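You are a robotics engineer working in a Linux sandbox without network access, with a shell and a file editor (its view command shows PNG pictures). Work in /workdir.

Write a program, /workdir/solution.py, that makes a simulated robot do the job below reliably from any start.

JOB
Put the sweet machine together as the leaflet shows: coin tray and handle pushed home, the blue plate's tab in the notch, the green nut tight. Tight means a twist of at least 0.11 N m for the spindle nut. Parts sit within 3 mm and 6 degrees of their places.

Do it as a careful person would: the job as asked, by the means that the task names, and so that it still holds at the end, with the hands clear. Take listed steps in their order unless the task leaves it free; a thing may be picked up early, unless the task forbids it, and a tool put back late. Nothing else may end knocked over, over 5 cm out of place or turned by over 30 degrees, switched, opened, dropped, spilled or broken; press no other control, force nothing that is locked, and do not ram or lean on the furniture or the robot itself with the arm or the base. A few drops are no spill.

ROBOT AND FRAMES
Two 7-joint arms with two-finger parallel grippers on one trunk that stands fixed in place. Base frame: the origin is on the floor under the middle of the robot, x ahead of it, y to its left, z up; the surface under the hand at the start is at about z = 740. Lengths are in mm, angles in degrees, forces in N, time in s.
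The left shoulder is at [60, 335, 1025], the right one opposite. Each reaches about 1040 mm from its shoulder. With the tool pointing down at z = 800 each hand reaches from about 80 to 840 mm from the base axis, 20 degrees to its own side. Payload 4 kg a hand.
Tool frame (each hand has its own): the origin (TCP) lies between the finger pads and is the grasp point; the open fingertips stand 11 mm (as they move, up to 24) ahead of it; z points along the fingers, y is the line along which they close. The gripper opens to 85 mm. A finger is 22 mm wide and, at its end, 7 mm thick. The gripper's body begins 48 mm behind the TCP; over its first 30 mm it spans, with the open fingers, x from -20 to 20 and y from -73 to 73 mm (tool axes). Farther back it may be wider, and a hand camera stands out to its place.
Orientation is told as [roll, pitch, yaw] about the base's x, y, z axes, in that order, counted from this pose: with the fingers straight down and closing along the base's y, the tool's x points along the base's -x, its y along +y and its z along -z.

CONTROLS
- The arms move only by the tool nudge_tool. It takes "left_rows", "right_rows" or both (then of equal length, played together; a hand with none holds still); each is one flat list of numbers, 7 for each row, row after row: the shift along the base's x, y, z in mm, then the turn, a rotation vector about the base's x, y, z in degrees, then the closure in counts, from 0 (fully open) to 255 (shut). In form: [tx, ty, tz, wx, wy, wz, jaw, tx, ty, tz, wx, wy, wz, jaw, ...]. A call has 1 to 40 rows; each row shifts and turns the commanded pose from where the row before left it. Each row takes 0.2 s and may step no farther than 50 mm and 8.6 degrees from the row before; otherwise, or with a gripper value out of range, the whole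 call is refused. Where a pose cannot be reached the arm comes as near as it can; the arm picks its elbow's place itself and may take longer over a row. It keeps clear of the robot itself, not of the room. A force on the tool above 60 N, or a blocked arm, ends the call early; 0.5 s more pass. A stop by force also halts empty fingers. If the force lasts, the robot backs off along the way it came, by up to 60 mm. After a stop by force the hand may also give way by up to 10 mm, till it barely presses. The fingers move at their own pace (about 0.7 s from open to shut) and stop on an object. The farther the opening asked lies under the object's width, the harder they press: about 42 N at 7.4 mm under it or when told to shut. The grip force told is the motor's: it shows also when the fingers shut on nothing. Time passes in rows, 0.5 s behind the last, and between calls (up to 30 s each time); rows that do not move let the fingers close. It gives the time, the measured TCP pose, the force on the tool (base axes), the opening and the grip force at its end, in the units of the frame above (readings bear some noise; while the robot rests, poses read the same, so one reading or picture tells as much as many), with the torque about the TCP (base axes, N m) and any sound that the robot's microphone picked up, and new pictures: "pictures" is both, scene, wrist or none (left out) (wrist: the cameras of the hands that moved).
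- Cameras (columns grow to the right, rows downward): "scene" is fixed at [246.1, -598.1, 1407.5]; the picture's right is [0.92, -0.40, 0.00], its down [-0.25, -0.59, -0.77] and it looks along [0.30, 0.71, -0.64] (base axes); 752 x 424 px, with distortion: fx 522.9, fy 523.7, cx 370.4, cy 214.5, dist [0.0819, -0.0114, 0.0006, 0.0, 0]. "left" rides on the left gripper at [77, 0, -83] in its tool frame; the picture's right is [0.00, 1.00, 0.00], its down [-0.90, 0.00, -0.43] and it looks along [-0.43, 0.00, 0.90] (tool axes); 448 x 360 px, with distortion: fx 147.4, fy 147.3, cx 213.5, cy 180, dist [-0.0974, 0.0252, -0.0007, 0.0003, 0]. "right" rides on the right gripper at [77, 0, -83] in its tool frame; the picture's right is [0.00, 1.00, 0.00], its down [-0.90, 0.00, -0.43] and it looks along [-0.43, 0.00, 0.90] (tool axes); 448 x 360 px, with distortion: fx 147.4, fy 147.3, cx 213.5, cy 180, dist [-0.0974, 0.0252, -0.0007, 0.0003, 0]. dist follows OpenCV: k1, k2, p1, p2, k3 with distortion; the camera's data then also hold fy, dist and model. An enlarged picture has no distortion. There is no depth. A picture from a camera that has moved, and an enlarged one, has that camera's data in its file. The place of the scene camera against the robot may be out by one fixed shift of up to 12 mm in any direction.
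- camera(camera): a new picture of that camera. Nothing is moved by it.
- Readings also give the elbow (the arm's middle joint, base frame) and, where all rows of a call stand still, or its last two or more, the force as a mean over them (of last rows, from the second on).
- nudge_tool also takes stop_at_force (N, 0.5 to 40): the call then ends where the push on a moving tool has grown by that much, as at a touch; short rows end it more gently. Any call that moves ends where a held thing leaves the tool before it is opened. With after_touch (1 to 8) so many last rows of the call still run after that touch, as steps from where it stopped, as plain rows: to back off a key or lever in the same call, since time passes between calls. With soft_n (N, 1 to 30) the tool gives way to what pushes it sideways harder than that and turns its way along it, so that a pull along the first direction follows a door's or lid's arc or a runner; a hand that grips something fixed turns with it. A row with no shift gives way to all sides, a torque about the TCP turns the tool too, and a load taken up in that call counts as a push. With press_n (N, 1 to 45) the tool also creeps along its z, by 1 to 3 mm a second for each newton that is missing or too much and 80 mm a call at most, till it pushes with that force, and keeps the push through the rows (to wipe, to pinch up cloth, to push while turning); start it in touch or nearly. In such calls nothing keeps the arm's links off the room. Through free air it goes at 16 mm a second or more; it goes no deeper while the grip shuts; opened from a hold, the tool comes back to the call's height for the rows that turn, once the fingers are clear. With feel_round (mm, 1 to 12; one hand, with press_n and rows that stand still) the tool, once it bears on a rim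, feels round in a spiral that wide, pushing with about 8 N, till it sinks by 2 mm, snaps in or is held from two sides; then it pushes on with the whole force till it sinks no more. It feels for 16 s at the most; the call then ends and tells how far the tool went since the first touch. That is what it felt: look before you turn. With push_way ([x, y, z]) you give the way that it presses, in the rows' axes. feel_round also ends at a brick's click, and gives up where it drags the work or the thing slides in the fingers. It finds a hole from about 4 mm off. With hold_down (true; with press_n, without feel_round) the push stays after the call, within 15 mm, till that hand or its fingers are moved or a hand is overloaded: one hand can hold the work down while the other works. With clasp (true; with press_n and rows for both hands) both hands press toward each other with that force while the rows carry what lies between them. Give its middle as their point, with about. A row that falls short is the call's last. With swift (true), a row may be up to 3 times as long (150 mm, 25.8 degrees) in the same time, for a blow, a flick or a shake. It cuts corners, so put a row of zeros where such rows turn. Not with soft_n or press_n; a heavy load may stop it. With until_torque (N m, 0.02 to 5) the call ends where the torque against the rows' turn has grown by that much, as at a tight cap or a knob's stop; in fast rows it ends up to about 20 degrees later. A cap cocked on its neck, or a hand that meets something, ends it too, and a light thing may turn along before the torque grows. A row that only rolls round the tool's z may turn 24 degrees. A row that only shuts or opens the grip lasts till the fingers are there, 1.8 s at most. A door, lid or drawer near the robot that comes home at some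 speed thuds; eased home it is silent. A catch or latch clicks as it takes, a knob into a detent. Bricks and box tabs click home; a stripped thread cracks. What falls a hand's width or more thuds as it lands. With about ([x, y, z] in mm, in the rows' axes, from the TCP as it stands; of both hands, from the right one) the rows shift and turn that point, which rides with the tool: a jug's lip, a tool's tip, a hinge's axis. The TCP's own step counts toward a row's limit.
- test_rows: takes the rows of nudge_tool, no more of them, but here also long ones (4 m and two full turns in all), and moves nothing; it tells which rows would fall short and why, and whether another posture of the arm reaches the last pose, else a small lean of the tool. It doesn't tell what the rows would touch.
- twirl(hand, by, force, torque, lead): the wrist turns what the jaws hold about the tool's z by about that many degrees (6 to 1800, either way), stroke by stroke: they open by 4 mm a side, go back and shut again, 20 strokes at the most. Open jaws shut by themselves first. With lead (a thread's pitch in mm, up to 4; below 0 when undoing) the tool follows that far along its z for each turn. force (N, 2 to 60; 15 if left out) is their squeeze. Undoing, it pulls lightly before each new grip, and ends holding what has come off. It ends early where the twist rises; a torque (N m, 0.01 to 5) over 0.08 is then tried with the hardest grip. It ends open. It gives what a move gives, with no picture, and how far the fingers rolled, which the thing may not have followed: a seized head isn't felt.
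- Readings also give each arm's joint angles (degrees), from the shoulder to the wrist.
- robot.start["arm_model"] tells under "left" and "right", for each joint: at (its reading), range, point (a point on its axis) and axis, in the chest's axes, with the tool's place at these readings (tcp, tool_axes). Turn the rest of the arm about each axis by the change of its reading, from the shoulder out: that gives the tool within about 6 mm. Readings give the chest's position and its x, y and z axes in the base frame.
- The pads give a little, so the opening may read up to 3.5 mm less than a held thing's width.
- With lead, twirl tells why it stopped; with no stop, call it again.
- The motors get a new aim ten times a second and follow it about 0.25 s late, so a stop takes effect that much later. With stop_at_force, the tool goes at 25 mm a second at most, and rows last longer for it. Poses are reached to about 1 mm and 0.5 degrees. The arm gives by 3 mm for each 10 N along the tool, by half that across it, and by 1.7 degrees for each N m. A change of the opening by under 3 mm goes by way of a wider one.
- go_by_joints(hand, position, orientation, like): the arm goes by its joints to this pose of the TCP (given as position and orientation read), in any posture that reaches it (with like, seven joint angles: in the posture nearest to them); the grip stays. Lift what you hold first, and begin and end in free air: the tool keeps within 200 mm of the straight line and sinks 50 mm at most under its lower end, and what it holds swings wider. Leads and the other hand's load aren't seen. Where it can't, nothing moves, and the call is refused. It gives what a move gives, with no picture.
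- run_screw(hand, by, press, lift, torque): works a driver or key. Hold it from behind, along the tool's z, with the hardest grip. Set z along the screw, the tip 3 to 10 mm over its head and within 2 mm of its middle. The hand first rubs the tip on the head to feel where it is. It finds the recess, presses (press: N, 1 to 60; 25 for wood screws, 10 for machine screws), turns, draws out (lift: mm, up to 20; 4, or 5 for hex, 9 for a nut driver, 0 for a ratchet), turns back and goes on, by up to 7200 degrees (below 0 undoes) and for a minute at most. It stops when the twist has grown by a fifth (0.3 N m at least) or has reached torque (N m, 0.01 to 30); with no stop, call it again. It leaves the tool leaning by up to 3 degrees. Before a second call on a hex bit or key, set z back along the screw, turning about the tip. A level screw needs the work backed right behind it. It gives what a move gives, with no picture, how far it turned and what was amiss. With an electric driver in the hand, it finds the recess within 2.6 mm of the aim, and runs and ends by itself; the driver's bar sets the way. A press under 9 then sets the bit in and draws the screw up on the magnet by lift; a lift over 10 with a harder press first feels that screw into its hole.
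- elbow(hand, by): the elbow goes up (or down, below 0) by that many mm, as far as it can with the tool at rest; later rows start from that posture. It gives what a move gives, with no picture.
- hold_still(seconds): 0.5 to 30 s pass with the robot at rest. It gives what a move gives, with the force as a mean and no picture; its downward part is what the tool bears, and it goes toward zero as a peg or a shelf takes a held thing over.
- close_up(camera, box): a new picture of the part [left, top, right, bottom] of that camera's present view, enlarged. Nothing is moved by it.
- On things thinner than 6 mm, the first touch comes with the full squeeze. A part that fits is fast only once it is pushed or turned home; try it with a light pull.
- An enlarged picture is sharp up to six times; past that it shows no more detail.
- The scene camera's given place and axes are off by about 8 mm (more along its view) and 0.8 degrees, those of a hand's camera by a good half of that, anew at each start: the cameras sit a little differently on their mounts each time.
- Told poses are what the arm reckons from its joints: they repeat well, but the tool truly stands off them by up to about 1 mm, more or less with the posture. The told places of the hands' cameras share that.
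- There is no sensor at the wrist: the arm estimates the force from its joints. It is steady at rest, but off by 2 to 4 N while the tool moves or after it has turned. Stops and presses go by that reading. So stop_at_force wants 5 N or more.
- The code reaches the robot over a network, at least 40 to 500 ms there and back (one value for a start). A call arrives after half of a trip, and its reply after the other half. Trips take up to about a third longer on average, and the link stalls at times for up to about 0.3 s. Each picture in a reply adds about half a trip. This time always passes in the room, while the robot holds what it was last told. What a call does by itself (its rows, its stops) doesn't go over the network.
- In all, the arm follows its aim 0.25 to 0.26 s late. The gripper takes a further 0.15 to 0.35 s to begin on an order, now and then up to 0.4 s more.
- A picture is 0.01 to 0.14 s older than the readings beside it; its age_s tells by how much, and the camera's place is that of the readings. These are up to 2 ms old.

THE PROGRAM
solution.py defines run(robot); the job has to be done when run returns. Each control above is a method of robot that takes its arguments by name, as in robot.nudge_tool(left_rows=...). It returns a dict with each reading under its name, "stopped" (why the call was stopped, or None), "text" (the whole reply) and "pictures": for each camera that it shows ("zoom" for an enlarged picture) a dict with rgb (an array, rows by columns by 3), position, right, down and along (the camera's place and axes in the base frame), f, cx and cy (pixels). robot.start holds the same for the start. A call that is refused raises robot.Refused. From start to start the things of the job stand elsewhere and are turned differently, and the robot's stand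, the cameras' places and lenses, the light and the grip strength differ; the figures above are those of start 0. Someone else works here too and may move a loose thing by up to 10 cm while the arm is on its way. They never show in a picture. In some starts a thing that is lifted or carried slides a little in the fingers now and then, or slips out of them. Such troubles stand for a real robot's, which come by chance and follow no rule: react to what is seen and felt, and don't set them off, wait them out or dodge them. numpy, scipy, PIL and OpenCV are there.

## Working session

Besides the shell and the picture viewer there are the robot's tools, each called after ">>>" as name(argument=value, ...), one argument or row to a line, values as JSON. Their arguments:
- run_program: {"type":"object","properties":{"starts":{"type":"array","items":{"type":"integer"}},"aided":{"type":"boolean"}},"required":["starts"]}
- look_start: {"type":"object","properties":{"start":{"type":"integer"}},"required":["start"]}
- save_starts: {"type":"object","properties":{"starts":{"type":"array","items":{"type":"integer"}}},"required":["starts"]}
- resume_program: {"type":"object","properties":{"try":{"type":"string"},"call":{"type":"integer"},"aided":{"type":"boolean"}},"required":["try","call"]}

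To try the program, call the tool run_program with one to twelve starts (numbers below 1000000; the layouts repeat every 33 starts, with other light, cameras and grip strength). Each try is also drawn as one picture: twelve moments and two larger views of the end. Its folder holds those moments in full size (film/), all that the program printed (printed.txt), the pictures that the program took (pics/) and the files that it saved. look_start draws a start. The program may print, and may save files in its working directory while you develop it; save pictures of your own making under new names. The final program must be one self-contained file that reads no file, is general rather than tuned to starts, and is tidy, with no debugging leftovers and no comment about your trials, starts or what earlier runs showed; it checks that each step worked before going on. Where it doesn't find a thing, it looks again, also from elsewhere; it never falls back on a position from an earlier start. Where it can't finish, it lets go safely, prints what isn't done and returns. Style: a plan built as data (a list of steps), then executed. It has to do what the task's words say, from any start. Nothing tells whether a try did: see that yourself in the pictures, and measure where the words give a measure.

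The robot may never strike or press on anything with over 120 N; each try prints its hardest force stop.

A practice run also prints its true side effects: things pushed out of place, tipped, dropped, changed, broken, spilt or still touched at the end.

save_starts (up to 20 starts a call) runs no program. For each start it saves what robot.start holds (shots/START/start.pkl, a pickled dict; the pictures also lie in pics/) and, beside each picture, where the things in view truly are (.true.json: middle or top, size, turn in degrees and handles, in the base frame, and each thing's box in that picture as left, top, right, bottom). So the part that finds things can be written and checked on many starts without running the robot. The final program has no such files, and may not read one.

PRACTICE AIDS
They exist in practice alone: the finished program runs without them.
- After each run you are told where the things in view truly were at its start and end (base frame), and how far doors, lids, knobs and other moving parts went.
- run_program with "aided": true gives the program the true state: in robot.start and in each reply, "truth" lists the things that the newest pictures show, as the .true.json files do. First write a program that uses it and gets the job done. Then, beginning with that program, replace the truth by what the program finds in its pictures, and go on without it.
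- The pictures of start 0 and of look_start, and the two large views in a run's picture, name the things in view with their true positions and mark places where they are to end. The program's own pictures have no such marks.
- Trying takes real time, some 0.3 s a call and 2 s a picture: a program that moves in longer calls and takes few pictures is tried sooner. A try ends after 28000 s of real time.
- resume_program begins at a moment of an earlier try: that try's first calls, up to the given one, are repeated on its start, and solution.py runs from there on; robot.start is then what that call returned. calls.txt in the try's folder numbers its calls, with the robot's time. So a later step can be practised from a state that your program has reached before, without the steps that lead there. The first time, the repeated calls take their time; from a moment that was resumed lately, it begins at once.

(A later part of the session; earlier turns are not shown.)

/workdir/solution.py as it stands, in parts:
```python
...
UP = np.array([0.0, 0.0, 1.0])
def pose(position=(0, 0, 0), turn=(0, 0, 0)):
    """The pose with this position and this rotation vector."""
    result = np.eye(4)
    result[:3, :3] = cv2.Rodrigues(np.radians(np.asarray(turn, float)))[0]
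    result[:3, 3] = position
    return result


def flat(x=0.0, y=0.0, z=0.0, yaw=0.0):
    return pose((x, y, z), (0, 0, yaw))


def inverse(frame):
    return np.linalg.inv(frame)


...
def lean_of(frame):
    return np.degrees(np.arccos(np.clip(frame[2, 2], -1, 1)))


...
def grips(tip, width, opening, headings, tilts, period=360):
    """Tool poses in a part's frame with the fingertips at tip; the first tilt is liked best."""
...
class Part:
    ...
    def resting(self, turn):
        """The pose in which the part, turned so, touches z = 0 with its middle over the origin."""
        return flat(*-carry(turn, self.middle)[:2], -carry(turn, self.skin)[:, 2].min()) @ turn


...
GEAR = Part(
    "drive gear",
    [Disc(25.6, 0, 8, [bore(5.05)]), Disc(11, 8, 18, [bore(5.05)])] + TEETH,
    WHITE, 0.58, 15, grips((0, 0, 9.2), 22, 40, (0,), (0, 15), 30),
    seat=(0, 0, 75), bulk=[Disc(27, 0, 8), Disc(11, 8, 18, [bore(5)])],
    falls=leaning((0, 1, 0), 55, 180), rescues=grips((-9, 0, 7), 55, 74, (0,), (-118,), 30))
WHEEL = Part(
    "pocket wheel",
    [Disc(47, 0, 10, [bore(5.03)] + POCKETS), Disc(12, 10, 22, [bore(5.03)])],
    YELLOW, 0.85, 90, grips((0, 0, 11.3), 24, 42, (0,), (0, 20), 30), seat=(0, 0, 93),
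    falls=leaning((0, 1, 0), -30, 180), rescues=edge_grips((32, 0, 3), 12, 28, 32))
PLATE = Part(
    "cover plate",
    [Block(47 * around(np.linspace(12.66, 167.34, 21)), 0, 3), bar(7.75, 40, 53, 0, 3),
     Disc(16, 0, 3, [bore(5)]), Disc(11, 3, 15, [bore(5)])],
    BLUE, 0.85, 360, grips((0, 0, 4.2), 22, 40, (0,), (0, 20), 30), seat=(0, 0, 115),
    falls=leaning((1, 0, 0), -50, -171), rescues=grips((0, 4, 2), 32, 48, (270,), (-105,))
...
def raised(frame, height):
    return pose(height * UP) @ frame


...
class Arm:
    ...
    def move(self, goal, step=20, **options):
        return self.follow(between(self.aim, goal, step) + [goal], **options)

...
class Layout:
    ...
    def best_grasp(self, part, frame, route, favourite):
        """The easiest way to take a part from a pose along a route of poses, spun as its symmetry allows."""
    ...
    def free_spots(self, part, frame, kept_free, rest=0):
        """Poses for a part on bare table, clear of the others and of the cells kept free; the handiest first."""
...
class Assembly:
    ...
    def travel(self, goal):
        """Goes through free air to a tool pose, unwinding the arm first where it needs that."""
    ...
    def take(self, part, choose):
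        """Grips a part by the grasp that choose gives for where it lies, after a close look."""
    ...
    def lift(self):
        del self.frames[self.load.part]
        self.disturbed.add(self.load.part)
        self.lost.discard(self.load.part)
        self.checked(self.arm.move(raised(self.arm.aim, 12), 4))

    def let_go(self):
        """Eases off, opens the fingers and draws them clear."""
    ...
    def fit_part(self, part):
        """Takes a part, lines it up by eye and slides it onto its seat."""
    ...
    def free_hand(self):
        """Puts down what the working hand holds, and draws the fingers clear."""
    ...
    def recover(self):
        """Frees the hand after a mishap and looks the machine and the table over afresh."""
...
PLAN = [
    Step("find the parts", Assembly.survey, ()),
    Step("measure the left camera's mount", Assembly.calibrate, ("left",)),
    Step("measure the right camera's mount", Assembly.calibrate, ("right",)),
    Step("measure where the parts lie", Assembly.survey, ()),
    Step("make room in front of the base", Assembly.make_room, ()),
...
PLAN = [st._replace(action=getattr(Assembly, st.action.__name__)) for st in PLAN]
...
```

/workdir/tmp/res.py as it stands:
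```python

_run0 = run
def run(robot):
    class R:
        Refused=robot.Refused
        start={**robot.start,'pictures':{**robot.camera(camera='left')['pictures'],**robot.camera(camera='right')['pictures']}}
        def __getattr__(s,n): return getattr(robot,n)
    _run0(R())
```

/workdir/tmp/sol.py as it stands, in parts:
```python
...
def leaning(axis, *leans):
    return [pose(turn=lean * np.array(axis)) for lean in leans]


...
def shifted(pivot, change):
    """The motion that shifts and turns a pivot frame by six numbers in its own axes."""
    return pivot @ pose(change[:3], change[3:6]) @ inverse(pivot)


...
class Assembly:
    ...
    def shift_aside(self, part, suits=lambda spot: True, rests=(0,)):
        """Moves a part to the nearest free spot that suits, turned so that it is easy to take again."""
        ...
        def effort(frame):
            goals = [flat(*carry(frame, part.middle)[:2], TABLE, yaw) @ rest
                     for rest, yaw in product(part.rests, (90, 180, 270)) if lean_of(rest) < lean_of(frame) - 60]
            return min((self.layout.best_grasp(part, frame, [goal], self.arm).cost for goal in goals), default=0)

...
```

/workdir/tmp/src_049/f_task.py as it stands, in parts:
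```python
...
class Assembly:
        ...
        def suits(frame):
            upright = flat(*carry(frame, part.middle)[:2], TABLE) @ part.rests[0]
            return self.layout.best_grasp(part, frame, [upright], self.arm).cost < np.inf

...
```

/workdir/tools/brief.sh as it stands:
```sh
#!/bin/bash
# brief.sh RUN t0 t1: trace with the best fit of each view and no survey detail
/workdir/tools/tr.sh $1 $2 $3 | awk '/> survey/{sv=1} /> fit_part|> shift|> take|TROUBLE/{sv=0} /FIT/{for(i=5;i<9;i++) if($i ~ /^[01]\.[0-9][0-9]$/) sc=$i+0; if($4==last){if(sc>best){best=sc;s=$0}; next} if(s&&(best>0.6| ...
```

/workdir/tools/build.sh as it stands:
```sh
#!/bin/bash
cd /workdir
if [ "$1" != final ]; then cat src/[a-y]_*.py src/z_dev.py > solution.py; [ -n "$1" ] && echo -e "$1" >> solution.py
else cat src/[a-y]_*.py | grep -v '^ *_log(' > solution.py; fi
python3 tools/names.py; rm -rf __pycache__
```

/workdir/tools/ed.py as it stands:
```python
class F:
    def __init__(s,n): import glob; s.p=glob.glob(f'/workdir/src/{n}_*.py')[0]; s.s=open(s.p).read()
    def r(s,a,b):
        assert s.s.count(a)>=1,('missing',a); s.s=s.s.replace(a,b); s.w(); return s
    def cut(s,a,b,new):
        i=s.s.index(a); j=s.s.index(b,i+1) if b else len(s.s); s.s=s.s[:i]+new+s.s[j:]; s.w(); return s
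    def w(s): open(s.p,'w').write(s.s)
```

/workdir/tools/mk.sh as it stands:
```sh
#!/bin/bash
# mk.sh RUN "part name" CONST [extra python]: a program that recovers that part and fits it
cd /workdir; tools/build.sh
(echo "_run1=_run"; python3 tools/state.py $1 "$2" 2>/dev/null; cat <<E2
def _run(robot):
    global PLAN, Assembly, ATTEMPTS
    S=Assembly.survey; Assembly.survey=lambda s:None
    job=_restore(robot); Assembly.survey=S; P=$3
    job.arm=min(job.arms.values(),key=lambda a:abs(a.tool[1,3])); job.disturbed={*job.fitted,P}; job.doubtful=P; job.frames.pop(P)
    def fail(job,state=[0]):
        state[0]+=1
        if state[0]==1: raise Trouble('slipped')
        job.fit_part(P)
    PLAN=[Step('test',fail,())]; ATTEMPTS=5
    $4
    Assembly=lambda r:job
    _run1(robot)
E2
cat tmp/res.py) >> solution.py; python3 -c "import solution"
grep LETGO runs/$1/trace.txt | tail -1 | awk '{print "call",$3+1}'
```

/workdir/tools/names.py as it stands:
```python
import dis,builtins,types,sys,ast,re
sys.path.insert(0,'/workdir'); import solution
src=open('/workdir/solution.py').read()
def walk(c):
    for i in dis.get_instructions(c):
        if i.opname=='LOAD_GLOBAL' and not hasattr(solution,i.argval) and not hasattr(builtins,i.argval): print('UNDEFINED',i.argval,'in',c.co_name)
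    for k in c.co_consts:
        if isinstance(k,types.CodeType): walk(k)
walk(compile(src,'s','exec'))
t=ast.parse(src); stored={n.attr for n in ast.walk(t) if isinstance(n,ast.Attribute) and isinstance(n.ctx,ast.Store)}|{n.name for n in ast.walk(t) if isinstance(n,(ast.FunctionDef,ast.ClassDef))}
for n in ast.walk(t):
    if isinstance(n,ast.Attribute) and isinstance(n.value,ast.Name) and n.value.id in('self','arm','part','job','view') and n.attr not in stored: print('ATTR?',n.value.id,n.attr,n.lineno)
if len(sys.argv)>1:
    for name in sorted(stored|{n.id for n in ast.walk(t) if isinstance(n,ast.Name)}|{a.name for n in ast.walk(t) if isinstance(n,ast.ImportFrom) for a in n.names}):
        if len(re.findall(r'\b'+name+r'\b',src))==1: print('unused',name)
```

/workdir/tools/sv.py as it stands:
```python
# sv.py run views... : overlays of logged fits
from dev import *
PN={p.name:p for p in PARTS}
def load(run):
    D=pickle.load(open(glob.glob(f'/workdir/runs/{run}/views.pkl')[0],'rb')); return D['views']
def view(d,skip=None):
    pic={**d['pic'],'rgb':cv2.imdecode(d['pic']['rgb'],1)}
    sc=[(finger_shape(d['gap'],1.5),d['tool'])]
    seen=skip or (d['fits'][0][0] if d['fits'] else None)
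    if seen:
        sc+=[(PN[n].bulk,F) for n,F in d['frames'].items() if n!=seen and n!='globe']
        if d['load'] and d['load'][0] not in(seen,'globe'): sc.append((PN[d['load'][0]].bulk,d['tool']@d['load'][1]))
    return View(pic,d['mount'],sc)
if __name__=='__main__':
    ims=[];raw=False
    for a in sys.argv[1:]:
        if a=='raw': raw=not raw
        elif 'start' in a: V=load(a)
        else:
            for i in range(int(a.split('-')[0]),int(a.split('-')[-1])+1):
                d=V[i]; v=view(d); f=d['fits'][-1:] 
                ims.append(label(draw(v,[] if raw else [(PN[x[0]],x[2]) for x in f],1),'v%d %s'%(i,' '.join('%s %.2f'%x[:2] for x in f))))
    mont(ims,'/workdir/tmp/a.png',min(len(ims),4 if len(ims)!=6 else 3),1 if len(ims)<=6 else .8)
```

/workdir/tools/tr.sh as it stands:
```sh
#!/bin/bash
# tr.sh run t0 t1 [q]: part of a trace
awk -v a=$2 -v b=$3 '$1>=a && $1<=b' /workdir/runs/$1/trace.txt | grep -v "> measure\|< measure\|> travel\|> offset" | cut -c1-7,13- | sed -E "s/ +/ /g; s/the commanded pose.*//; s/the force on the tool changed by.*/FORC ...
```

```bash
cd /workdir && cat tmp/flip.py; cat tmp/drop.py; ls runs | tail -30 | tr '\n' ' '; for r in runs/05[3-6]_*; do echo $r $(head -c 300 $r/printed.txt | tr '\n' '|'); done | cut -c1-250
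```

```text
# ---- practice only: lays parts upside down, to exercise the recovery
def _upset(job, part):
    old = part.grips, part.rests
    z, w = {GEAR: (11, 22), WHEEL: (13, 24), PLATE: (8, 22), LID: (30, 26)}[part]
    part.grips = grips((0, 1, z), w, 80, (90,), (62,), 360 if part is PLATE else 30)
    part.rests = old[1] + [flat(yaw=y) @ part.resting(pose(turn=(-120, 0, 0))) for y in (0, 180)]
    S = job.survey; job.survey = lambda: None
    try:
        if part is PLATE:
            g = part.grips; part.grips = old[0]; part.rests.append(flat(yaw=90) @ old[1][0])
            job.shift_aside(part, lambda spot: min(a.strain(spot @ g[0].tool) for a in job.arms.values()) + job.layout.crowding(spot @ g[0].tool, 80, part) < 3, [len(part.rests) - 1]); part.grips = g
        job.shift_aside(part, rests=[len(old[1]), len(old[1]) + 1])
    finally: part.grips, part.rests = old; del job.survey
def _run(robot):
    job = Assembly(robot)
    for st in PLAN[:9]: 
        for k in range(3):
            try:
                if k: job.recover()
                st.action(job, *st.arguments); break
            except Trouble as e: print(st.what, e)
    for part in FLIP:
        try: _upset(job, part)
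        except Trouble as e: print('upset', part.name, e)
        for k in range(4):
            try:
                job.recover(); print(part.name, 'lean %.0f' % lean_of(job.frames[part]), end='; ')
                if part in (GEAR, WHEEL, PLATE) and len(job.fitted) == 2 + (GEAR, WHEEL, PLATE).index(part): job.fit_part(part)
                elif lean_of(job.frames[part]) > 45: job.stand_up(part)
                print('OK'); break
            except Trouble as e: print(e)
        else:
            loose = job.loose; job.loose = lambda loose=loose, part=part: [p for p in loose() if p is not part]
            with suppress(Trouble): job.free_hand()

# ---- practice only: lets go of carried parts at random, to exercise the recovery
_D = dict(done=[], on=False, rng=None)
_tr = Assembly.travel
def _travel(self, goal):
    if _D['rng'] is None: _D['rng'] = np.random.default_rng(int(abs(self.arms['left'].bracket[:3,3].sum())*1e4) + int(self.robot.start['pictures']['left']['rgb'].sum()) + SEED)
    _D['on'] = bool(self.load) and self.load.part not in _D['done'] and self.load.part.name in DROP
    if _D['on']: _D['done'].append(self.load.part)
    try: return _tr(self, goal)
    finally: _D['on'] = False
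Assembly.travel = _travel
_fo = Arm.follow
def _follow(self, path, **o):
    if not _D['on']: return _fo(self, path, **o)
    _D['on'] = False
    k = int(_D['rng'].integers(2, min(len(path), 15) + 1)); key = self.side + '_rows'
    rows = np.reshape(self.rows(self.aim, path[:k])[key], (-1, 7)); rows[-2:, 6] = int(3 * (85 - self.gap - 12))
    self.note(self.robot.nudge_tool(**{key: rows.ravel().tolist()})); self.aim = self.tool
    _log('LETGO', _S['job'].load.part.name, _P(self.tool)); _fo(self, [self.aim])
    return 'the held thing left the tool'
Arm.follow = _follow
049_start77 049_start78 049_start79 049_start80 049_start81 049_start82 049_start83 049_start84 049_start85 050_start83 051_start83 052_start100 052_start101 052_start102 052_start103 052_start104 052_start105 052_start106 052_start99 053_start106 054_start102 055_start102 055_start106 055_start99 056_start106 056_start99 057_start99 058_start99 059_start101 060_start101 runs/053_start106 test: slipped|test: the pocket wheel is not firm in the fingers|The sweet machine is put together.|t 663.7 real 360 views 34|
runs/054_start102 test: slipped|test: the cover plate is not where it was|test: no room to move the cover plate to|test: no room to move the cover plate to|test: no room to move the cover plate to|Not done: test|t 938.7 real 782 views 45|
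runs/055_start102 upset drive gear the arm finds no way to go|drive gear lean 0; OK|upset pocket wheel the arm finds no way to go|pocket wheel lean 0; OK|the arm fell short|the arm fell short|the arm fell short|the arm fell short|upset lid cannot get
runs/055_start106 upset drive gear the arm finds no way to go|drive gear lean 0; OK|upset pocket wheel the pocket wheel is not firm in the fingers|pocket wheel lean 0; the pocket wheel is not firm in the fingers|pocket wheel lean 0; OK|upset cover pl
runs/055_start99 push the wing handle home the wing handle is not where it was|push the wing handle home no room to move the wing handle to|push the wing handle home no room to move the wing handle to|upset drive gear the arm finds no way to go|drive
runs/056_start106 upset drive gear no room to move the drive gear to|drive gear lean 0; OK|pocket wheel lean 180; OK|upset cover plate the cover plate is not firm in the fingers|cover plate lean 0; OK|found no lid|lid lean 45; OK|t 751.8 real 964 vie
runs/056_start99 upset drive gear no room to move the drive gear to|drive gear lean 0; OK|pocket wheel lean 180; OK|upset cover plate the cover plate is not firm in the fingers|cover plate lean 0; OK|found no lid|lid lean 31; OK|t 780.0 real 993 view
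```

```bash
cd /workdir && cat > tmp/flip2.py <<'E'

# ---- practice only: lays parts upside down, to exercise the recovery
def _upset(job, part):
    old = part.grips
    z, w = {GEAR: (11, 22), PLATE: (6, 22)}[part]
    part.grips = grips((0, 0, z), w, 60, (0,), (40, -40), 30)
    try:
        opts = []
        for spot in job.layout.free_spots(part, job.frames[part], job.kept_free)[:60:12]:
            for yaw in range(0, 360, 45):
                for way in (range(0, 360, 90) if part is PLATE else (0,)):
                    goal = pose(spot[:3, 3] + 14 * UP) @ part.resting(flat(yaw=yaw) @ pose(turn=(-125, 0, 0)) @ flat(yaw=way))
                    opts.append((job.layout.best_grasp(part, job.frames[part], [goal], job.arm).cost, len(opts), goal))
        cost, _, goal = min(opts); print('upset cost %.1f' % cost, end='; ')
        job.take(part, lambda: job.layout.best_grasp(part, job.frames[part], [goal], job.arm))
        job.lift(); goal = goal @ job.load.grasp.spin
        job.travel(raised(goal, 30) @ inverse(job.load.held))
        job.arm.move(goal @ inverse(job.load.held), 4, stop_at_force=12)
        job.let_go()
    finally: part.grips = old
def _run(robot):
    job = Assembly(robot)
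    for st in PLAN[:9]: 
        for k in range(3):
            try:
                if k: job.recover()
                st.action(job, *st.arguments); break
            except Trouble as e: print(st.what, e)
    for part in (GEAR, WHEEL, PLATE):
        try: part is WHEEL or _upset(job, part)
        except Trouble as e: print('upset', part.name, e)
        for k in range(4):
            try:
                if k or part is not WHEEL: job.recover()
                print(part.name, 'lean %.0f' % lean_of(job.frames[part]), end='; ')
                job.fit_part(part)
                print('OK'); break
            except Trouble as e: print(e)
        else:
            loose = job.loose; job.loose = lambda loose=loose, part=part: [p for p in loose() if p is not part]
            with suppress(Trouble): job.free_hand()
E
tools/build.sh; cat tmp/flip2.py >> solution.py; python3 -c "import solution"; rm -rf __pycache__
```

```text
(no output)
```

>>> run_program(
  starts=[107,108,109],
  aided=true,
)

```text
start 107: the program ran to its end; ended at 802 s after 385 calls; force stops 0; side effects: none; picture: runs/061_start107/film.png
truly, at the start (base frame, mm): sweet machine base middle [725.0, -40.0, 813.0], turned -103.0 degrees; coin tray middle [565.0, -43.0, 753.0], turned -85.0 degrees; wing handle middle [535.0, 36.0, 748.0], turned -38.0 degrees; drive gear middle [457.0, 211.0, 749.0], turned -119.0 degrees; pocket wheel middle [566.0, 163.0, 751.0], turned -12.0 degrees; cover plate middle [525.0, -149.0, 747.0], turned -18.0 degrees; sweet machine globe middle [748.0, 148.0, 790.0], turned -22.0 degrees; sweet machine lid middle [722.0, -233.0, 762.0], turned 52.0 degrees; spindle nut middle [449.0, 2.0, 748.0], turned -92.0 degrees; square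 post middle [640.0, 280.0, 841.0], turned -90.0 degrees; brass thumb nut middle [535.0, 250.0, 748.0], turned 90.0 degrees; brass thumb nut middle [500.0, 310.0, 748.0], turned 90.0 degrees; square post middle [720.0, 280.0, 841.0], turned -90.0 degrees; post block middle [680.0, 280.0, 754.0], turned -90.0 degrees; peg hook middle [567.0, 451.0, 769.0], turned -90.0 degrees; peg hook middle [567.0, 517.0, 769.0], turned -90.0 degrees
truly, at the end (base frame, mm): sweet machine base middle [667.0, -60.0, 813.0], turned -102.0 degrees; coin tray middle [644.0, -57.0, 758.0], turned -102.0 degrees; wing handle middle [598.0, -45.0, 792.0], turned -102.0 degrees; drive gear middle [676.0, -62.0, 824.0], turned -107.0 degrees; pocket wheel middle [677.0, -63.0, 844.0], turned -12.0 degrees; cover plate middle [695.0, -66.0, 862.0], turned -102.0 degrees; sweet machine globe middle [748.0, 148.0, 790.0], turned -22.0 degrees; sweet machine lid middle [722.0, -233.0, 762.0], turned 52.0 degrees; spindle nut middle [449.0, 2.0, 748.0], turned -92.0 degrees; bottle cap middle [582.0, -500.0, 749.0], turned 90.0 degrees; bottle cap middle [594.0, -440.0, 749.0], turned 90.0 degrees; sweet machine leaflet middle [949.0, -26.0, 953.0], turned -90.0 degrees; bottle cap middle [594.0, -560.0, 749.0], turned 90.0 degrees; bottle cap middle [582.0, -380.0, 749.0], turned 90.0 degrees; small cooking oil bottle middle [685.0, -435.0, 801.0], turned -16.0 degrees; small soy sauce bottle middle [685.0, -360.0, 801.0], turned 3.0 degrees
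push the coin tray home the coin tray does not lie in the fingers as it should
upset cost inf; upset drive gear cannot get at the drive gear
drive gear lean 0; OK
pocket wheel lean 0; OK
upset cost 1.7; cover plate lean 171; the cover plate is not where it was
cover plate lean 171; OK
t 800.4 real 1069 views 132

start 108: the program ran to its end; ended at 2013 s after 921 calls; force stops 0; side effects: none; picture: runs/061_start108/film.png
truly, at the start (base frame, mm): sweet machine base middle [621.0, 95.0, 813.0], turned -94.0 degrees; coin tray middle [478.0, 26.0, 753.0], turned -23.0 degrees; wing handle middle [468.0, 127.0, 748.0], turned 56.0 degrees; drive gear middle [344.0, 298.0, 749.0], turned 46.0 degrees; pocket wheel middle [493.0, 251.0, 751.0], turned -55.0 degrees; cover plate middle [496.0, -97.0, 747.0], turned 92.0 degrees; sweet machine globe middle [665.0, 243.0, 790.0], turned 88.0 degrees; sweet machine lid middle [648.0, -80.0, 761.0], turned -139.0 degrees; spindle nut middle [377.0, 51.0, 748.0], turned 79.0 degrees; square post middle [540.0, 380.0, 841.0], turned -90.0 degrees; square post middle [620.0, 380.0, 841.0], turned -90.0 degrees; brass thumb nut middle [435.0, 350.0, 748.0], turned 90.0 degrees; brass thumb nut middle [400.0, 410.0, 748.0], turned 90.0 degrees; post block middle [580.0, 380.0, 754.0], turned -90.0 degrees; peg hook middle [467.0, 551.0, 769.0], turned -90.0 degrees; small soy sauce bottle middle [585.0, -260.0, 801.0], turned 3.0 degrees
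truly, at the end (base frame, mm): sweet machine base middle [621.0, 95.0, 813.0], turned -94.0 degrees; coin tray middle [598.0, 97.0, 758.0], turned -94.0 degrees; wing handle middle [551.0, 100.0, 793.0], turned -94.0 degrees; drive gear middle [630.0, 94.0, 824.0], turned 35.0 degrees; pocket wheel middle [629.0, 95.0, 844.0], turned -95.0 degrees; cover plate middle [401.0, -39.0, 745.0], turned 152.0 degrees; sweet machine globe middle [665.0, 243.0, 790.0], turned 88.0 degrees; sweet machine lid middle [648.0, -80.0, 761.0], turned -139.0 degrees; spindle nut middle [377.0, 51.0, 748.0], turned 79.0 degrees; bottle cap middle [494.0, -460.0, 749.0], turned 90.0 degrees; bottle cap middle [482.0, -400.0, 749.0], turned 90.0 degrees; bottle caddy middle [610.0, -530.0, 775.0], turned -90.0 degrees; small cooking oil bottle middle [585.0, -335.0, 801.0], turned -16.0 degrees; bottle cap middle [494.0, -340.0, 749.0], turned 90.0 degrees; small vinegar bottle middle [660.0, -335.0, 801.0], turned -18.0 degrees; bottle cap middle [482.0, -280.0, 749.0], turned 90.0 degrees
upset cost inf; upset drive gear cannot get at the drive gear
drive gear lean 0; OK
pocket wheel lean 0; OK
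upset cost 1.7; cover plate lean 171; the cover plate does not come upright
cover plate lean 171; the cover plate does not come upright
cover plate lean 171; the cover plate does not come upright
cover plate lean 171; the cover plate does not come upright
t 2013.2 real 2095 views 310

start 109: the program ran to its end; ended at 471 s after 294 calls; force stops 0; side effects: none; picture: runs/061_start109/film.png
truly, at the start (base frame, mm): sweet machine base middle [666.0, 38.0, 813.0], turned -92.0 degrees; coin tray middle [424.0, -175.0, 753.0], turned -104.0 degrees; wing handle middle [536.0, 10.0, 748.0], turned -107.0 degrees; drive gear middle [494.0, 85.0, 749.0], turned 76.0 degrees; pocket wheel middle [509.0, 219.0, 751.0], turned 2.0 degrees; cover plate middle [573.0, -104.0, 747.0], turned 18.0 degrees; sweet machine globe middle [710.0, 196.0, 790.0], turned -75.0 degrees; sweet machine lid middle [727.0, -129.0, 761.0], turned -86.0 degrees; spindle nut middle [467.0, -32.0, 748.0], turned -27.0 degrees; square post middle [590.0, 330.0, 841.0], turned -90.0 degrees; brass thumb nut middle [485.0, 300.0, 748.0], turned 90.0 degrees; brass thumb nut middle [450.0, 360.0, 748.0], turned 90.0 degrees; square post middle [670.0, 330.0, 841.0], turned -90.0 degrees; post block middle [630.0, 330.0, 754.0], turned -90.0 degrees; peg hook middle [517.0, 501.0, 769.0], turned -90.0 degrees; small soy sauce bottle middle [635.0, -310.0, 801.0], turned 3.0 degrees
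truly, at the end (base frame, mm): sweet machine base middle [666.0, 38.0, 813.0], turned -92.0 degrees; coin tray middle [642.0, 37.0, 758.0], turned -92.0 degrees; wing handle middle [595.0, 40.0, 792.0], turned -92.0 degrees; drive gear middle [675.0, 37.0, 824.0], turned 68.0 degrees; pocket wheel middle [675.0, 37.0, 844.0], turned -2.0 degrees; cover plate middle [693.0, 36.0, 862.0], turned -94.0 degrees; sweet machine globe middle [710.0, 196.0, 790.0], turned -75.0 degrees; sweet machine lid middle [727.0, -129.0, 761.0], turned -86.0 degrees; spindle nut middle [467.0, -32.0, 748.0], turned -27.0 degrees; sweet machine leaflet middle [899.0, 24.0, 953.0], turned -90.0 degrees; bottle cap middle [532.0, -450.0, 749.0], turned 90.0 degrees; bottle cap middle [544.0, -510.0, 749.0], turned 90.0 degrees; square post middle [670.0, 330.0, 841.0], turned -90.0 degrees; bottle cap middle [544.0, -390.0, 749.0], turned 90.0 degrees; small cooking oil bottle middle [635.0, -385.0, 801.0], turned -16.0 degrees; square post middle [590.0, 330.0, 841.0], turned -90.0 degrees
upset cost inf; upset drive gear cannot get at the drive gear
drive gear lean 0; OK
pocket wheel lean 0; OK
upset cost 1.7; upset cover plate the cover plate is not firm in the fingers
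cover plate lean 0; OK
t 469.8 real 718 views 95
```

```bash
cd /workdir && grep -n "stand_up" runs/061_start108/trace.txt | head -3; T=$(grep "> stand_up" runs/061_start108/trace.txt | head -1 | awk '{print $1}'); tools/brief.sh 061_start108 $T 2000 | grep -v -E "sightings|FIT v[0-9]* (base|lid|globe|spindle)" | cut -c1-170 | head -44; echo; T=$(grep "> stand_up" runs/061_start107/trace.txt | tail -1 | awk '{print $1}'); tools/brief.sh 061_start107 $T 2000 | grep -v -E "sightings|FIT v[0-9]* (base|lid|globe|spindle)" | cut -c1-170 | head -24
```

```text
540: 550.3  795  280  > stand_up cover plate
804: 946.4 1219  453  > stand_up cover plate
1060:1331.8 1532  625  > stand_up cover plate
 550.3 278 . n r 14 [130 360 40] -> [599.7 -129.6 1048.8] [0.3 20.3 180] e [-0.3 0.4 -1.2] F [-2 2 -3] Tz -0.02 g 85.2 0 
 550.3 280 FIT v89 cover plate 0.86 [506.2 -63.9 756.5] h144.9 t9 n3 TRUE d[1.8 1.2] y145 l164 z729
 550.3 280 > fit_part cover plate
 550.3 280 > stand_up cover plate
 550.3 280 > shift_aside cover plate . .
 550.3 280 > take cover plate .
 570.4 282 . n r 14 [-90.8 70.3 -180.1] -> [508.9 -59.7 868.6] [0 -9 -124.9] e [-0.3 -0 -1.3] F [-3 2 -4] Tz 0.14 g 46.5 0 
 570.4 283 FIT v90 cover plate 1.07 [506.3 -64.5 756.4] h145.1 t9 n3 TRUE d[1.9 0.7] y145 l164 z729
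 575.7 284 . n r 17 [-0.8 -1.8 -64.9] -> [508.8 -61.7 803.7] [0 -9 -124.9] e [0.4 -0.2 -1.3] F [-2 3 -4] Tz 0.22 g 46.5 0 
 577.8 285 . n r 6 [-0.4 0.2 1.3] -> [508.4 -61.1 805] [0 -9 -124.9] e [0 0.4 0] F [-2 4 -3] Tz 0.16 g 46.5 0 
 580.2 286 . n r 8 [-2.9 -4.5 -31.6] {saf14} -> [505 -65.4 773.6] [0 -9 -124.9] e [-0.5 0.2 0.2] F [1 -1 -0] Tz 0.11 g 46.5 0 
 582.1 287 . n r 1 [0 0 0] -> [505.2 -65.3 773.9] [0 -8.9 -124.9] e [-0.3 0.3 0.5] F [1 -1 -1] Tz 0.05 g 31.9 39 
 584 288 . n r 5 [0 0 12] -> [506.3 -65 785.6] [0 -8.9 -124.9] e [0.8 0.6 0.2] F [-0 -0 -2] Tz 0.01 g 31.9 40 
 584 288 > put_down [415.4 -55 756.5] h150 t9.0
 586.7 290 . n r 8 [-90.8 9.5 28.5] -> [414.2 -55.7 813.5] [0.2 -9 -119.8] e [-0.5 0.4 -0.4] F [0 -1 -0] Tz 0.04 g 31.9 39 
 589.9 291 . n r 12 [0 0 -41] {saf12} -> [414.4 -55.7 773.9] [0.2 -9 -119.8] e [-0.3 0.4 1] F [0 1 0] Tz -0.07 g 31.9 40 
 591.4 292 . n r 1 [0 0 0] -> [414.5 -55.7 772.9] [0.2 -9 -119.8] e [-0.2 0.4 -0] F [-0 0 -1] Tz -0.06 g 46.5 0 
 593.6 293 . n r 7 [4.3 7.5 54.3] -> [418.3 -47.9 827.4] [0.2 -9 -119.8] e [-0.7 0.8 0.2] F [0 -1 -1] Tz -0.03 g 46.5 0 
 593.6 293 > survey
 597.8 299 FIT v94 cover plate 0.84 [416.8 -54.4 756.5] h150.9 t9 n3 TRUE d[1.8 0.8] y151 l164 z729
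 655 324 FIT v103 cover plate 1.10 [416.6 -55.4 756.4] h151 t9 n3 TRUE d[1.6 -0.3] y151 l164 z729
 655 325 > shift_aside cover plate . .
 655 325 > take cover plate .
 673.4 327 . n r 12 [49.2 -70.9 -150.1] -> [419.6 -51.1 869.1] [0.2 -8.9 -118.8] e [0.4 -0.2 -0.8] F [-0 1 -1] Tz -0.05 g 46.5 0 
 673.4 328 FIT v105 cover plate 1.07 [416.7 -54.9 756.4] h151.2 t9 n3 TRUE d[1.6 0.3] y151 l164 z729
 678.6 329 . n r 17 [-0.7 -0.8 -64.9] -> [419.6 -51.5 804.5] [0.2 -8.9 -118.8] e [1.1 0.2 -0.4] F [-0 -0 -0] Tz 0.04 g 46.5 0 
 680.4 330 . n r 5 [-1.1 -0.2 0.4] -> [418.5 -52.1 805.3] [0.2 -8.9 -118.8] e [0 -0.4 0.4] F [-1 0 -1] Tz 0.02 g 46.5 0 
 682.8 331 . n r 8 [-2.4 -4 -32] {saf14} -> [416 -55.5 772.8] [0.2 -8.9 -118.8] e [-0.1 0.6 -0.5] F [0 -0 2] Tz 0.04 g 46.5 0 
 684.9 332 . n r 1 [0 0 0] -> [416.2 -55.4 773.2] [0.2 -8.8 -118.8] e [0.1 0.7 -0.1] F [0 0 2] Tz 0.02 g 31.9 40 
 686.8 333 . n r 5 [0 0 12] -> [415.5 -55.8 784.6] [0.2 -8.9 -118.8] e [-0.6 0.3 -0.7] F [1 -1 -2] Tz -0.1 g 31.9 40 
 686.8 333 > put_down [403.4 -55 756.5] h150 t9.0
 689 335 . n r 5 [-13.1 0.5 27.9] -> [403.3 -55.4 812.8] [0.2 -8.9 -119.7] e [0.3 0.2 -0.4] F [1 -0 -0] Tz 0.04 g 31.9 40 
 692.2 336 . n r 12 [0 0 -41] {saf12} -> [402.8 -55.9 772.9] [0.2 -8.9 -119.7] e [-0.2 -0.3 0.7] F [-1 -1 4] Tz -0.04 g 31.9 40 
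 693.6 337 . n r 1 [0 0 0] -> [402.7 -55.4 771.8] [0.2 -8.9 -119.7] e [-0.3 0.2 -0.4] F [-0 0 1] Tz -0.05 g 46.5 0 
 695.9 338 . n r 7 [4.3 7.5 54.3] -> [407.3 -48 826.7] [0.2 -8.9 -119.7] e [-0 0.1 0.1] F [0 0 -1] Tz -0.09 g 46.5 0 
 695.9 338 > survey
 700.4 343 FIT v108 cover plate 0.84 [404.5 -54.9 756.5] h150.7 t9 n3 TRUE d[1.6 1.2] y151 l164 z729
 763.3 372 FIT v121 cover plate 1.11 [404.6 -55.3 756.3] h151.1 t9 n3 TRUE d[1.5 0.8] y151 l164 z729
 763.3 373 > shift_aside cover plate . .
 763.3 373 > take cover plate .
 786.9 375 . n r 12 [37.1 -70.8 -150.1] -> [406.9 -51.5 868.3] [0.1 -8.8 -118.8] e [-0.2 -0.7 -1.6] F [-1 -0 -0] Tz 0.02 g 46.5 0 
 786.9 376 FIT v123 cover plate 1.07 [404.8 -55.2 756.4] h151.1 t9 n3 TRUE d[1.7 1] y151 l164 z729
 792.2 377 . n r 17 [-0.6 -1.2 -64.9] -> [406.5 -52.2 803.2] [0.1 -8.8 -118.8] e [-0.1 -0.2 -1.8] F [-1 -1 1] Tz 0.02 g 46.5 0 
 794.6 378 . n r 8 [-2.4 -4.1 -29.9] {saf14} -> [404.6 -56.6 772.7] [0.1 -8.8 -118.8] e [0.5 -0.3 -0.6] F [1 0 -0] Tz -0.03 g 46.5 0 

 673.7 322 . n l 13 [20 -310 60] -> [490.4 178.4 1069.2] [0 10.8 -179.8] e [0.4 -1.6 -0.8] F [1 -1 -2] Tz -0.07 g 84.8 0 
 673.7 325 > fit_part cover plate
 673.7 325 > stand_up cover plate
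 673.7 325 > shift_aside cover plate . .
 673.7 325 > take cover plate .
 685.6 327 . n l 15 [-36.5 -344.4 -234.5] -> [454.7 -165.9 834.8] [0 65.9 -171.6] e [1.2 -1.5 -0.7] F [-0 1 -0] Tz -0.21 g 48 0 
 685.6 328 FIT v116 cover plate 1.10 [511.5 -156 757.2] h98.5 t15.8 n3 TRUE d[2.3 -0.3] y98 l164 z729
 690.8 329 . n l 15 [14 1.8 -52.7] -> [468.7 -164.2 782.9] [-0.4 58.9 -171.9] e [1.1 -1.6 0.1] F [0 1 -1] Tz -0.13 g 48 0 
 692.9 330 . n l 6 [-1.1 1.6 -0.1] -> [467.8 -162.3 782.9] [-0.4 58.9 -171.9] e [0.2 0.3 0.1] F [0 0 -0] Tz -0.29 g 48 0 
 695.4 331 . n l 8 [26.9 3.8 -16.5] {saf14} -> [494.5 -158.7 766] [-0.4 58.9 -171.9] e [-0.2 -0.2 -0.4] F [0 -1 -0] Tz 0.31 g 48 0 
 697.6 332 . n l 1 [0 0 0] -> [494.3 -158.8 766] [-0.4 58.9 -171.9] e [-0.4 -0.3 -0.4] F [0 -1 -0] Tz 0.31 g 32 35 
 699.6 333 . n l 5 [0 0 12] -> [494.2 -158.5 778.5] [-0.3 58.9 -171.8] e [-0.5 -0 0.1] F [1 -0 -1] Tz 0.1 g 32 35 
 699.6 333 > put_down [508 -142.2 780.6] y180 l50.0
 705.4 335 . n l 22 [13.3 31.2 54.5] -> [507.7 -128.2 832.2] [-0.6 -55 -89.4] e [-0.3 -0.9 -0.7] F [-1 -3 -2] Tz 0.6 g 32 35 
 708.7 336 . n l 12 [0 0 -41] {saf12} -> [507.3 -128.8 793.5] [-0.6 -55.3 -89.6] e [-0.7 -1.5 1.6] F [1 1 3] Tz -0.24 g 32 35 
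 710 337 . n l 2 [0 -0.8 0.9] -> [507.4 -128.8 793.4] [-0.6 -55.2 -89.6] e [-0.6 -0.7 0.6] F [1 1 3] Tz -0.24 g 32 35 
 711.6 338 . n l 1 [0 0 0] -> [507.7 -129.2 792.1] [-0.6 -55.2 -89.5] e [-0.3 -1.1 -0.7] F [1 1 0] Tz -0.18 g 48 0 
 714 339 . n l 7 [0 45.1 31.5] -> [507.2 -83.6 824.2] [-0.6 -55.2 -89.5] e [-0.8 -0.6 -0.1] F [1 -0 -1] Tz -0.18 g 48 0 
 714 339 > survey
 724.3 347 FIT v120 cover plate 1.12 [500.5 -130.9 739.8] y-178 l0 n3 TRUE d[-1.9 -1.6] y-178 l0 z740
 743.7 355 > take cover plate .
 755.5 357 . n l 15 [10.2 -302.6 -245.7] -> [499.4 -123.8 823.8] [0.1 19.7 92.3] e [-0.8 -1.2 -0.5] F [1 2 1] Tz -0.21 g 40.4 0 
 755.5 358 FIT v125 cover plate 1.11 [502.6 -130.6 740] y-177.9 l0 n3 TRUE d[0.2 -1.3] y-178 l0 z740
 759.3 359 . n l 9 [1.6 11.2 -24.9] -> [500.3 -112.7 798.5] [0.1 19.7 92.3] e [-1.5 -1.3 -0.9] F [1 2 2] Tz -0.23 g 40.4 0 
```

```bash
cd /workdir && cat src/d_arm.py; cat tools/state.py | head -40
```

```text
# ---------------------------------------------------------------- the arms

class Trouble(Exception):
    """Something that a step needs did not come about."""


UPPER_ARM, FOREARM, WRIST_TO_TCP = 420.8, 314.4, 309.5
NEAREST, FARTHEST = 265.0, 722.0
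FELL_SHORT = "the arm fell short"


def raised(frame, height):
    return pose(height * UP) @ frame


def at_height(frame, height):
    return raised(frame, height - frame[2, 3])


def heading_of(tool):
    """How far a tool is turned about the upright, whatever its lean."""
    return np.degrees(np.arctan2(tool[1, 0] + tool[0, 1], tool[0, 0] - tool[1, 1]))


def between(start, goal, step, winding=None, turn_step=7.5):
    """Tool poses along a straight line; on the way the tool turns about the upright by winding."""
    winding = wrap(heading_of(goal) - heading_of(start)) if winding is None else winding
    shift, lean = goal[:3, 3] - start[:3, 3], turn_of(flat(yaw=-winding) @ goal @ inverse(start))
    rows = int(max(length(shift) / step, np.hypot(winding, length(lean)) / turn_step)) + 1
    return [flat(*(start[:3, 3] + share * shift), share * winding) @ pose(turn=share * lean) @ pose(turn=turn_of(start))
            for share in np.arange(1, rows + 1) / rows]


class Arm:
    """One arm with its hand and camera: tool is the measured pose, aim the commanded one."""

    def __init__(self, robot, side):
        self.robot, self.side, self.outward = robot, side, 1 if side == "left" else -1
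        self.shoulder = np.array([60.0, 335.0 * self.outward, 1025.0])
        self.rest = pointing((470, 490 * self.outward, 1010))
        self.note(robot.start)
        self.aim, self.opening = self.tool, self.gap
        self.lens = robot.start["pictures"][side]
        self.bracket, self.mount = inverse(self.tool) @ camera_pose(self.lens), np.eye(4)

    def note(self, reply):
        turn = Rotation.from_euler("xyz", reply[self.side + "_orientation"], degrees=True)
        self.tool = pose(reply[self.side + "_position"], turn.as_rotvec(degrees=True)) @ pose(turn=(0, 180, 0))
        self.gap, self.joints = reply[self.side + "_finger_gap"], reply[self.side + "_joint angles"]
        self.twist, self.roll = reply[self.side + "_ft_torque"][2], self.outward * self.joints[6]

    def wrist(self, tool):
        """From the shoulder to the middle of the wrist."""
        return tool[:3, 3] - WRIST_TO_TCP * tool[:3, 2] - self.shoulder

    def bearing(self, tool):
        x, y, _ = self.wrist(tool)
        return np.degrees(np.arctan2(y, x))

    def strain(self, tool):
        """How awkward a pose is for the arm; infinite where it is out of reach."""
        wrist = self.wrist(tool)
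        distance, bearing = length(wrist), self.bearing(tool)
        roll = abs(wrap(heading_of(tool) - bearing))
        if not NEAREST < distance < FARTHEST or roll > 145 or wrist[0] < 120:
            return np.inf
        slope = np.arcsin(wrist[2] / distance) - np.arccos(
            (FOREARM ** 2 + distance ** 2 - UPPER_ARM ** 2) / (2 * FOREARM * distance))
        bend = np.degrees(np.arccos(tool[:3, 2] @ (np.cos(slope) * around(bearing) + np.sin(slope) * UP)))
        if bend > 108:
            return np.inf
        return ramp(distance, 670, FARTHEST) + ramp(distance, 330, NEAREST) + ramp(roll, 60, 145) ** 2 + ramp(bend, 20, 0)

    def within_reach(self, tool):
        """The pose, shifted level as far as is needed to bring it within the arm's length."""
        x, y, z = self.wrist(tool)
        limits = np.sqrt(np.maximum(np.array([NEAREST, FARTHEST]) ** 2 - z ** 2, 0))
        return pose((np.clip(np.hypot(x, y), *limits) - np.hypot(x, y)) * around(self.bearing(tool))) @ tool

    def windings(self, goal):
        """The two ways to turn to a goal's heading; first that which leaves the last joint nearer its middle."""
        roll = -self.outward * (self.joints[6] + 0.5 * self.joints[4]) + self.bearing(self.tool) - self.bearing(goal)
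        short = wrap(heading_of(goal) - heading_of(self.aim))
        return sorted((short, short - np.copysign(360, short)), key=lambda winding: abs(roll + winding))

    def rows(self, start, path):
        jaw = int(np.clip(round(3 * (85 - self.opening)), 0, 255))
        return {self.side + "_rows": [
            float(number) for before, after in zip([start] + path, path)
            for number in (*(after[:3, 3] - before[:3, 3]), *turn_of(after @ inverse(before)), jaw)]}

    def can_follow(self, path):
        stride = len(path) // 40 + 1
        return "every row is in reach" in self.robot.test_rows(**self.rows(self.aim, path[::-stride][::-1]))

    def follow(self, path, **options):
        """Goes through tool poses, a row for each; gives why it stopped early, if it did."""
        for first in range(0, len(path), 40):
            piece = path[first:first + 40]
            reply = self.robot.nudge_tool(**self.rows(self.aim, piece), **options)
            self.note(reply)
            left_over = inverse(self.tool) @ piece[-1]
            astray = "out of reach" in reply["text"] or length(left_over[:3, 3]) > 15 or length(turn_of(left_over)) > 6
            self.aim = self.tool if reply["stopped"] or astray else piece[-1]
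            if reply["stopped"] or astray:
                return reply["stopped"] or FELL_SHORT
        return None

    def move(self, goal, step=20, **options):
        return self.follow(between(self.aim, goal, step) + [goal], **options)

    def is_wound(self):
        return max(abs(self.joints[2]), abs(self.joints[4])) > 75

    def unwind(self):
        """Goes up into free air and stretches the wrist there, so that all joints can come back to their middles."""
        high = at_height(self.aim, max(TABLE + 330, self.aim[2, 3]))
        self.follow([self.within_reach(tool) for tool in between(self.aim, high, 25)])
        self.note(self.robot.go_by_joints(hand=self.side, position=[650, 335 * self.outward, 1125],
                                          orientation=[0, 50, 180], like=[0, 10, 0, 105, 0, 20, 0]))
        self.aim = self.tool

    def settle(self, goal, way):
        """Comes up to a pose in free air along a way, and again with less left over to the side."""
        for _ in range(3):
            run_up = [pose(-back * way) @ goal for back in (4, 2, 0, 0)]
            stopped = self.follow(between(self.aim, run_up[0], 5) + run_up)
            if stopped not in (None, FELL_SHORT):
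                raise Trouble(stopped)
            left_over = goal[:3, 3] - self.tool[:3, 3]
            self.aim = pose(-left_over) @ goal
            if length(np.cross(left_over, way)) < 0.5:
                break

    def open(self, opening):
        """Sets the fingers' opening; 0 shuts them with full force."""
        self.opening = opening
        self.follow([self.aim])

    def look(self, bounds, screens):
        picture = self.robot.close_up(camera=self.side, box=[float(edge) for edge in bounds])["pictures"]["zoom"]
        return View(picture, self.mount, [(finger_shape(self.gap, 1.5), self.tool), *screens])

    def look_wide(self):
        height, width = self.lens["rgb"].shape[:2]
        return self.look((self.lens["cx"] - 0.325 * width, 0, self.lens["cx"] + 0.325 * width, 0.65 * height), ())

    def look_at(self, point, radius, screens):
        """An enlarged view of a ball around a point."""
        local = carry(inverse(self.tool @ self.bracket @ self.mount), point)
        ray, size = local[:2] / local[2], np.array(self.lens["rgb"].shape[1::-1])
        bent = ray * np.polyval([*self.lens["dist"][1::-1], 1], ray @ ray)
        half = size * np.clip(radius * self.lens["f"] / local[2] / size[1], 1 / 12, 0.4)
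        middle = np.clip(bent * self.lens["f"] + (self.lens["cx"], self.lens["cy"]), half, size - half)
        return self.look((*(middle - half), *(middle + half)), screens)


# state.py RUN "part name": code that restores the job as it was before that part was taken; the call number goes to stderr
from sv import *
import re
run,name=sys.argv[1:3]; V=load(run)
l=[l for l in open(f'/workdir/runs/{run}/trace.txt') if '> fit_part '+name in l or (name=='lid' and '> take lid' in l)][0]; t=float(l.split()[0]); print('call',l.split()[2],'t',t,file=sys.stderr)
d=[d for d in V if d['t']>t+.1][0]; first=[e for e in V if len(e['frames'])==9][0]
order=['coin tray','wing handle','drive gear','pocket wheel','cover plate','spindle nut','globe','lid']
L=lambda D:{k:np.round(v,6).tolist() for k,v in D.items()}
print(f'''
def _restore(robot):
    job=Assembly(robot); PN={{p.name:p for p in PARTS}}
    job.frames.update({{PN[k]:np.array(v) for k,v in {L(d['frames'])}.items()}})
    job.layout.work_area=cover(np.vstack([carry(np.array(v),PN[k].skin) for k,v in {L(first['frames'])}.items()]+[a.shoulder for a in job.arms.values()]))
    for k,v in {L({e['side']:e['mount'] for e in V})}.items(): job.arms[k].mount=np.array(v)
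    job.calibrated=list(job.arms.values()); job.fitted=[PN[k] for k in {[k for k in order[:order.index(name)] if d['frames'].get(k,np.eye(4)*0)[2,3]>743]}]
    job.kept_free=np.zeros_like(job.kept_free); job.survey()
    return job
''')
```

```bash
cd /workdir && cat > /tmp/e.py <<'E'
from ed import F
F('b').r("leaning((1, 0, 0), -50, -171)","leaning((1, 0, 0), -50, -164)")
F('f').r("self.shift_aside(part, lambda spot: effort(spot) < np.inf, range(len(part.rests)))","self.shift_aside(part, suits, range(len(part.rests)))")
F('f').r('''        self.frames[part] = min((self.frames[part] @ end''','''        def suits(spot):
            return all(effort(shifted(pose(spot[:3, 3]), (0, 0, 0, 0, 0, yaw)) @ spot) < np.inf for yaw in (-8, 8))

        self.frames[part] = min((self.frames[part] @ end''')
E
cd tools && PYTHONPATH=.:$PYTHONPATH python3 /tmp/e.py; cd ..; tools/mk.sh 061_start108 "cover plate" PLATE
```

```text
(no output)
```

>>> resume_program(
  try="061_start108",
  call=280,
  aided=true,
)

```text
start 108: the program ran to its end; ended at 717 s after 82 calls; force stops 0; side effects: none; picture: runs/062_start108/film.png
truly, at the start (base frame, mm): sweet machine base middle [621.0, 95.0, 813.0], turned -94.0 degrees; coin tray middle [478.0, 26.0, 753.0], turned -23.0 degrees; wing handle middle [468.0, 127.0, 748.0], turned 56.0 degrees; drive gear middle [344.0, 298.0, 749.0], turned 46.0 degrees; pocket wheel middle [493.0, 251.0, 751.0], turned -55.0 degrees; cover plate middle [496.0, -97.0, 747.0], turned 92.0 degrees; sweet machine globe middle [665.0, 243.0, 790.0], turned 88.0 degrees; sweet machine lid middle [648.0, -80.0, 761.0], turned -139.0 degrees; spindle nut middle [377.0, 51.0, 748.0], turned 79.0 degrees; square post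 middle [540.0, 380.0, 841.0], turned -90.0 degrees; square post middle [620.0, 380.0, 841.0], turned -90.0 degrees; brass thumb nut middle [435.0, 350.0, 748.0], turned 90.0 degrees; brass thumb nut middle [400.0, 410.0, 748.0], turned 90.0 degrees; post block middle [580.0, 380.0, 754.0], turned -90.0 degrees; peg hook middle [467.0, 551.0, 769.0], turned -90.0 degrees; small soy sauce bottle middle [585.0, -260.0, 801.0], turned 3.0 degrees
truly, at the end (base frame, mm): sweet machine base middle [621.0, 95.0, 813.0], turned -95.0 degrees; coin tray middle [598.0, 97.0, 758.0], turned -95.0 degrees; wing handle middle [550.0, 100.0, 792.0], turned -94.0 degrees; drive gear middle [630.0, 94.0, 824.0], turned 35.0 degrees; pocket wheel middle [629.0, 95.0, 844.0], turned -95.0 degrees; cover plate middle [648.0, 93.0, 862.0], turned -94.0 degrees; sweet machine globe middle [665.0, 243.0, 790.0], turned 88.0 degrees; sweet machine lid middle [648.0, -80.0, 761.0], turned -139.0 degrees; spindle nut middle [377.0, 51.0, 748.0], turned 79.0 degrees; sweet machine leaflet middle [849.0, 74.0, 953.0], turned -89.0 degrees; bottle cap middle [494.0, -460.0, 749.0], turned 90.0 degrees; bottle cap middle [482.0, -400.0, 749.0], turned 90.0 degrees; bottle caddy middle [610.0, -530.0, 775.0], turned -90.0 degrees; small cooking oil bottle middle [585.0, -335.0, 801.0], turned -16.0 degrees; bottle cap middle [494.0, -340.0, 749.0], turned 90.0 degrees; square post middle [620.0, 380.0, 841.0], turned -90.0 degrees
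test: slipped
The sweet machine is put together.
t 715.2 real 396 views 25
```

```bash
cd /workdir && tools/mk.sh 061_start109 "drive gear" GEAR "job.survey(); _upset(job,P)"; sed -n '1,/finally/p' tmp/flip2.py | sed 's/(40, -40)/(48, -48)/; s/14 \* UP/20 * UP/' >> solution.py; python3 tools/state.py 061_start109 "drive gear" >/dev/null;  python3 tools/state.py 061_start107 "drive gear" >/dev/null; rm -rf __pycache__
```

```text
call 189 t 299.4
call 223 t 430.8
```

```bash
cd /workdir && grep -E "> (take|fit_part) drive" runs/061_start109/trace.txt | head
```

```text
 119.3  181   80   > take drive gear .
 271.8  407  169 > take drive gear .
 299.4  454  189 > fit_part drive gear
 299.4  454  189  > take drive gear .
```

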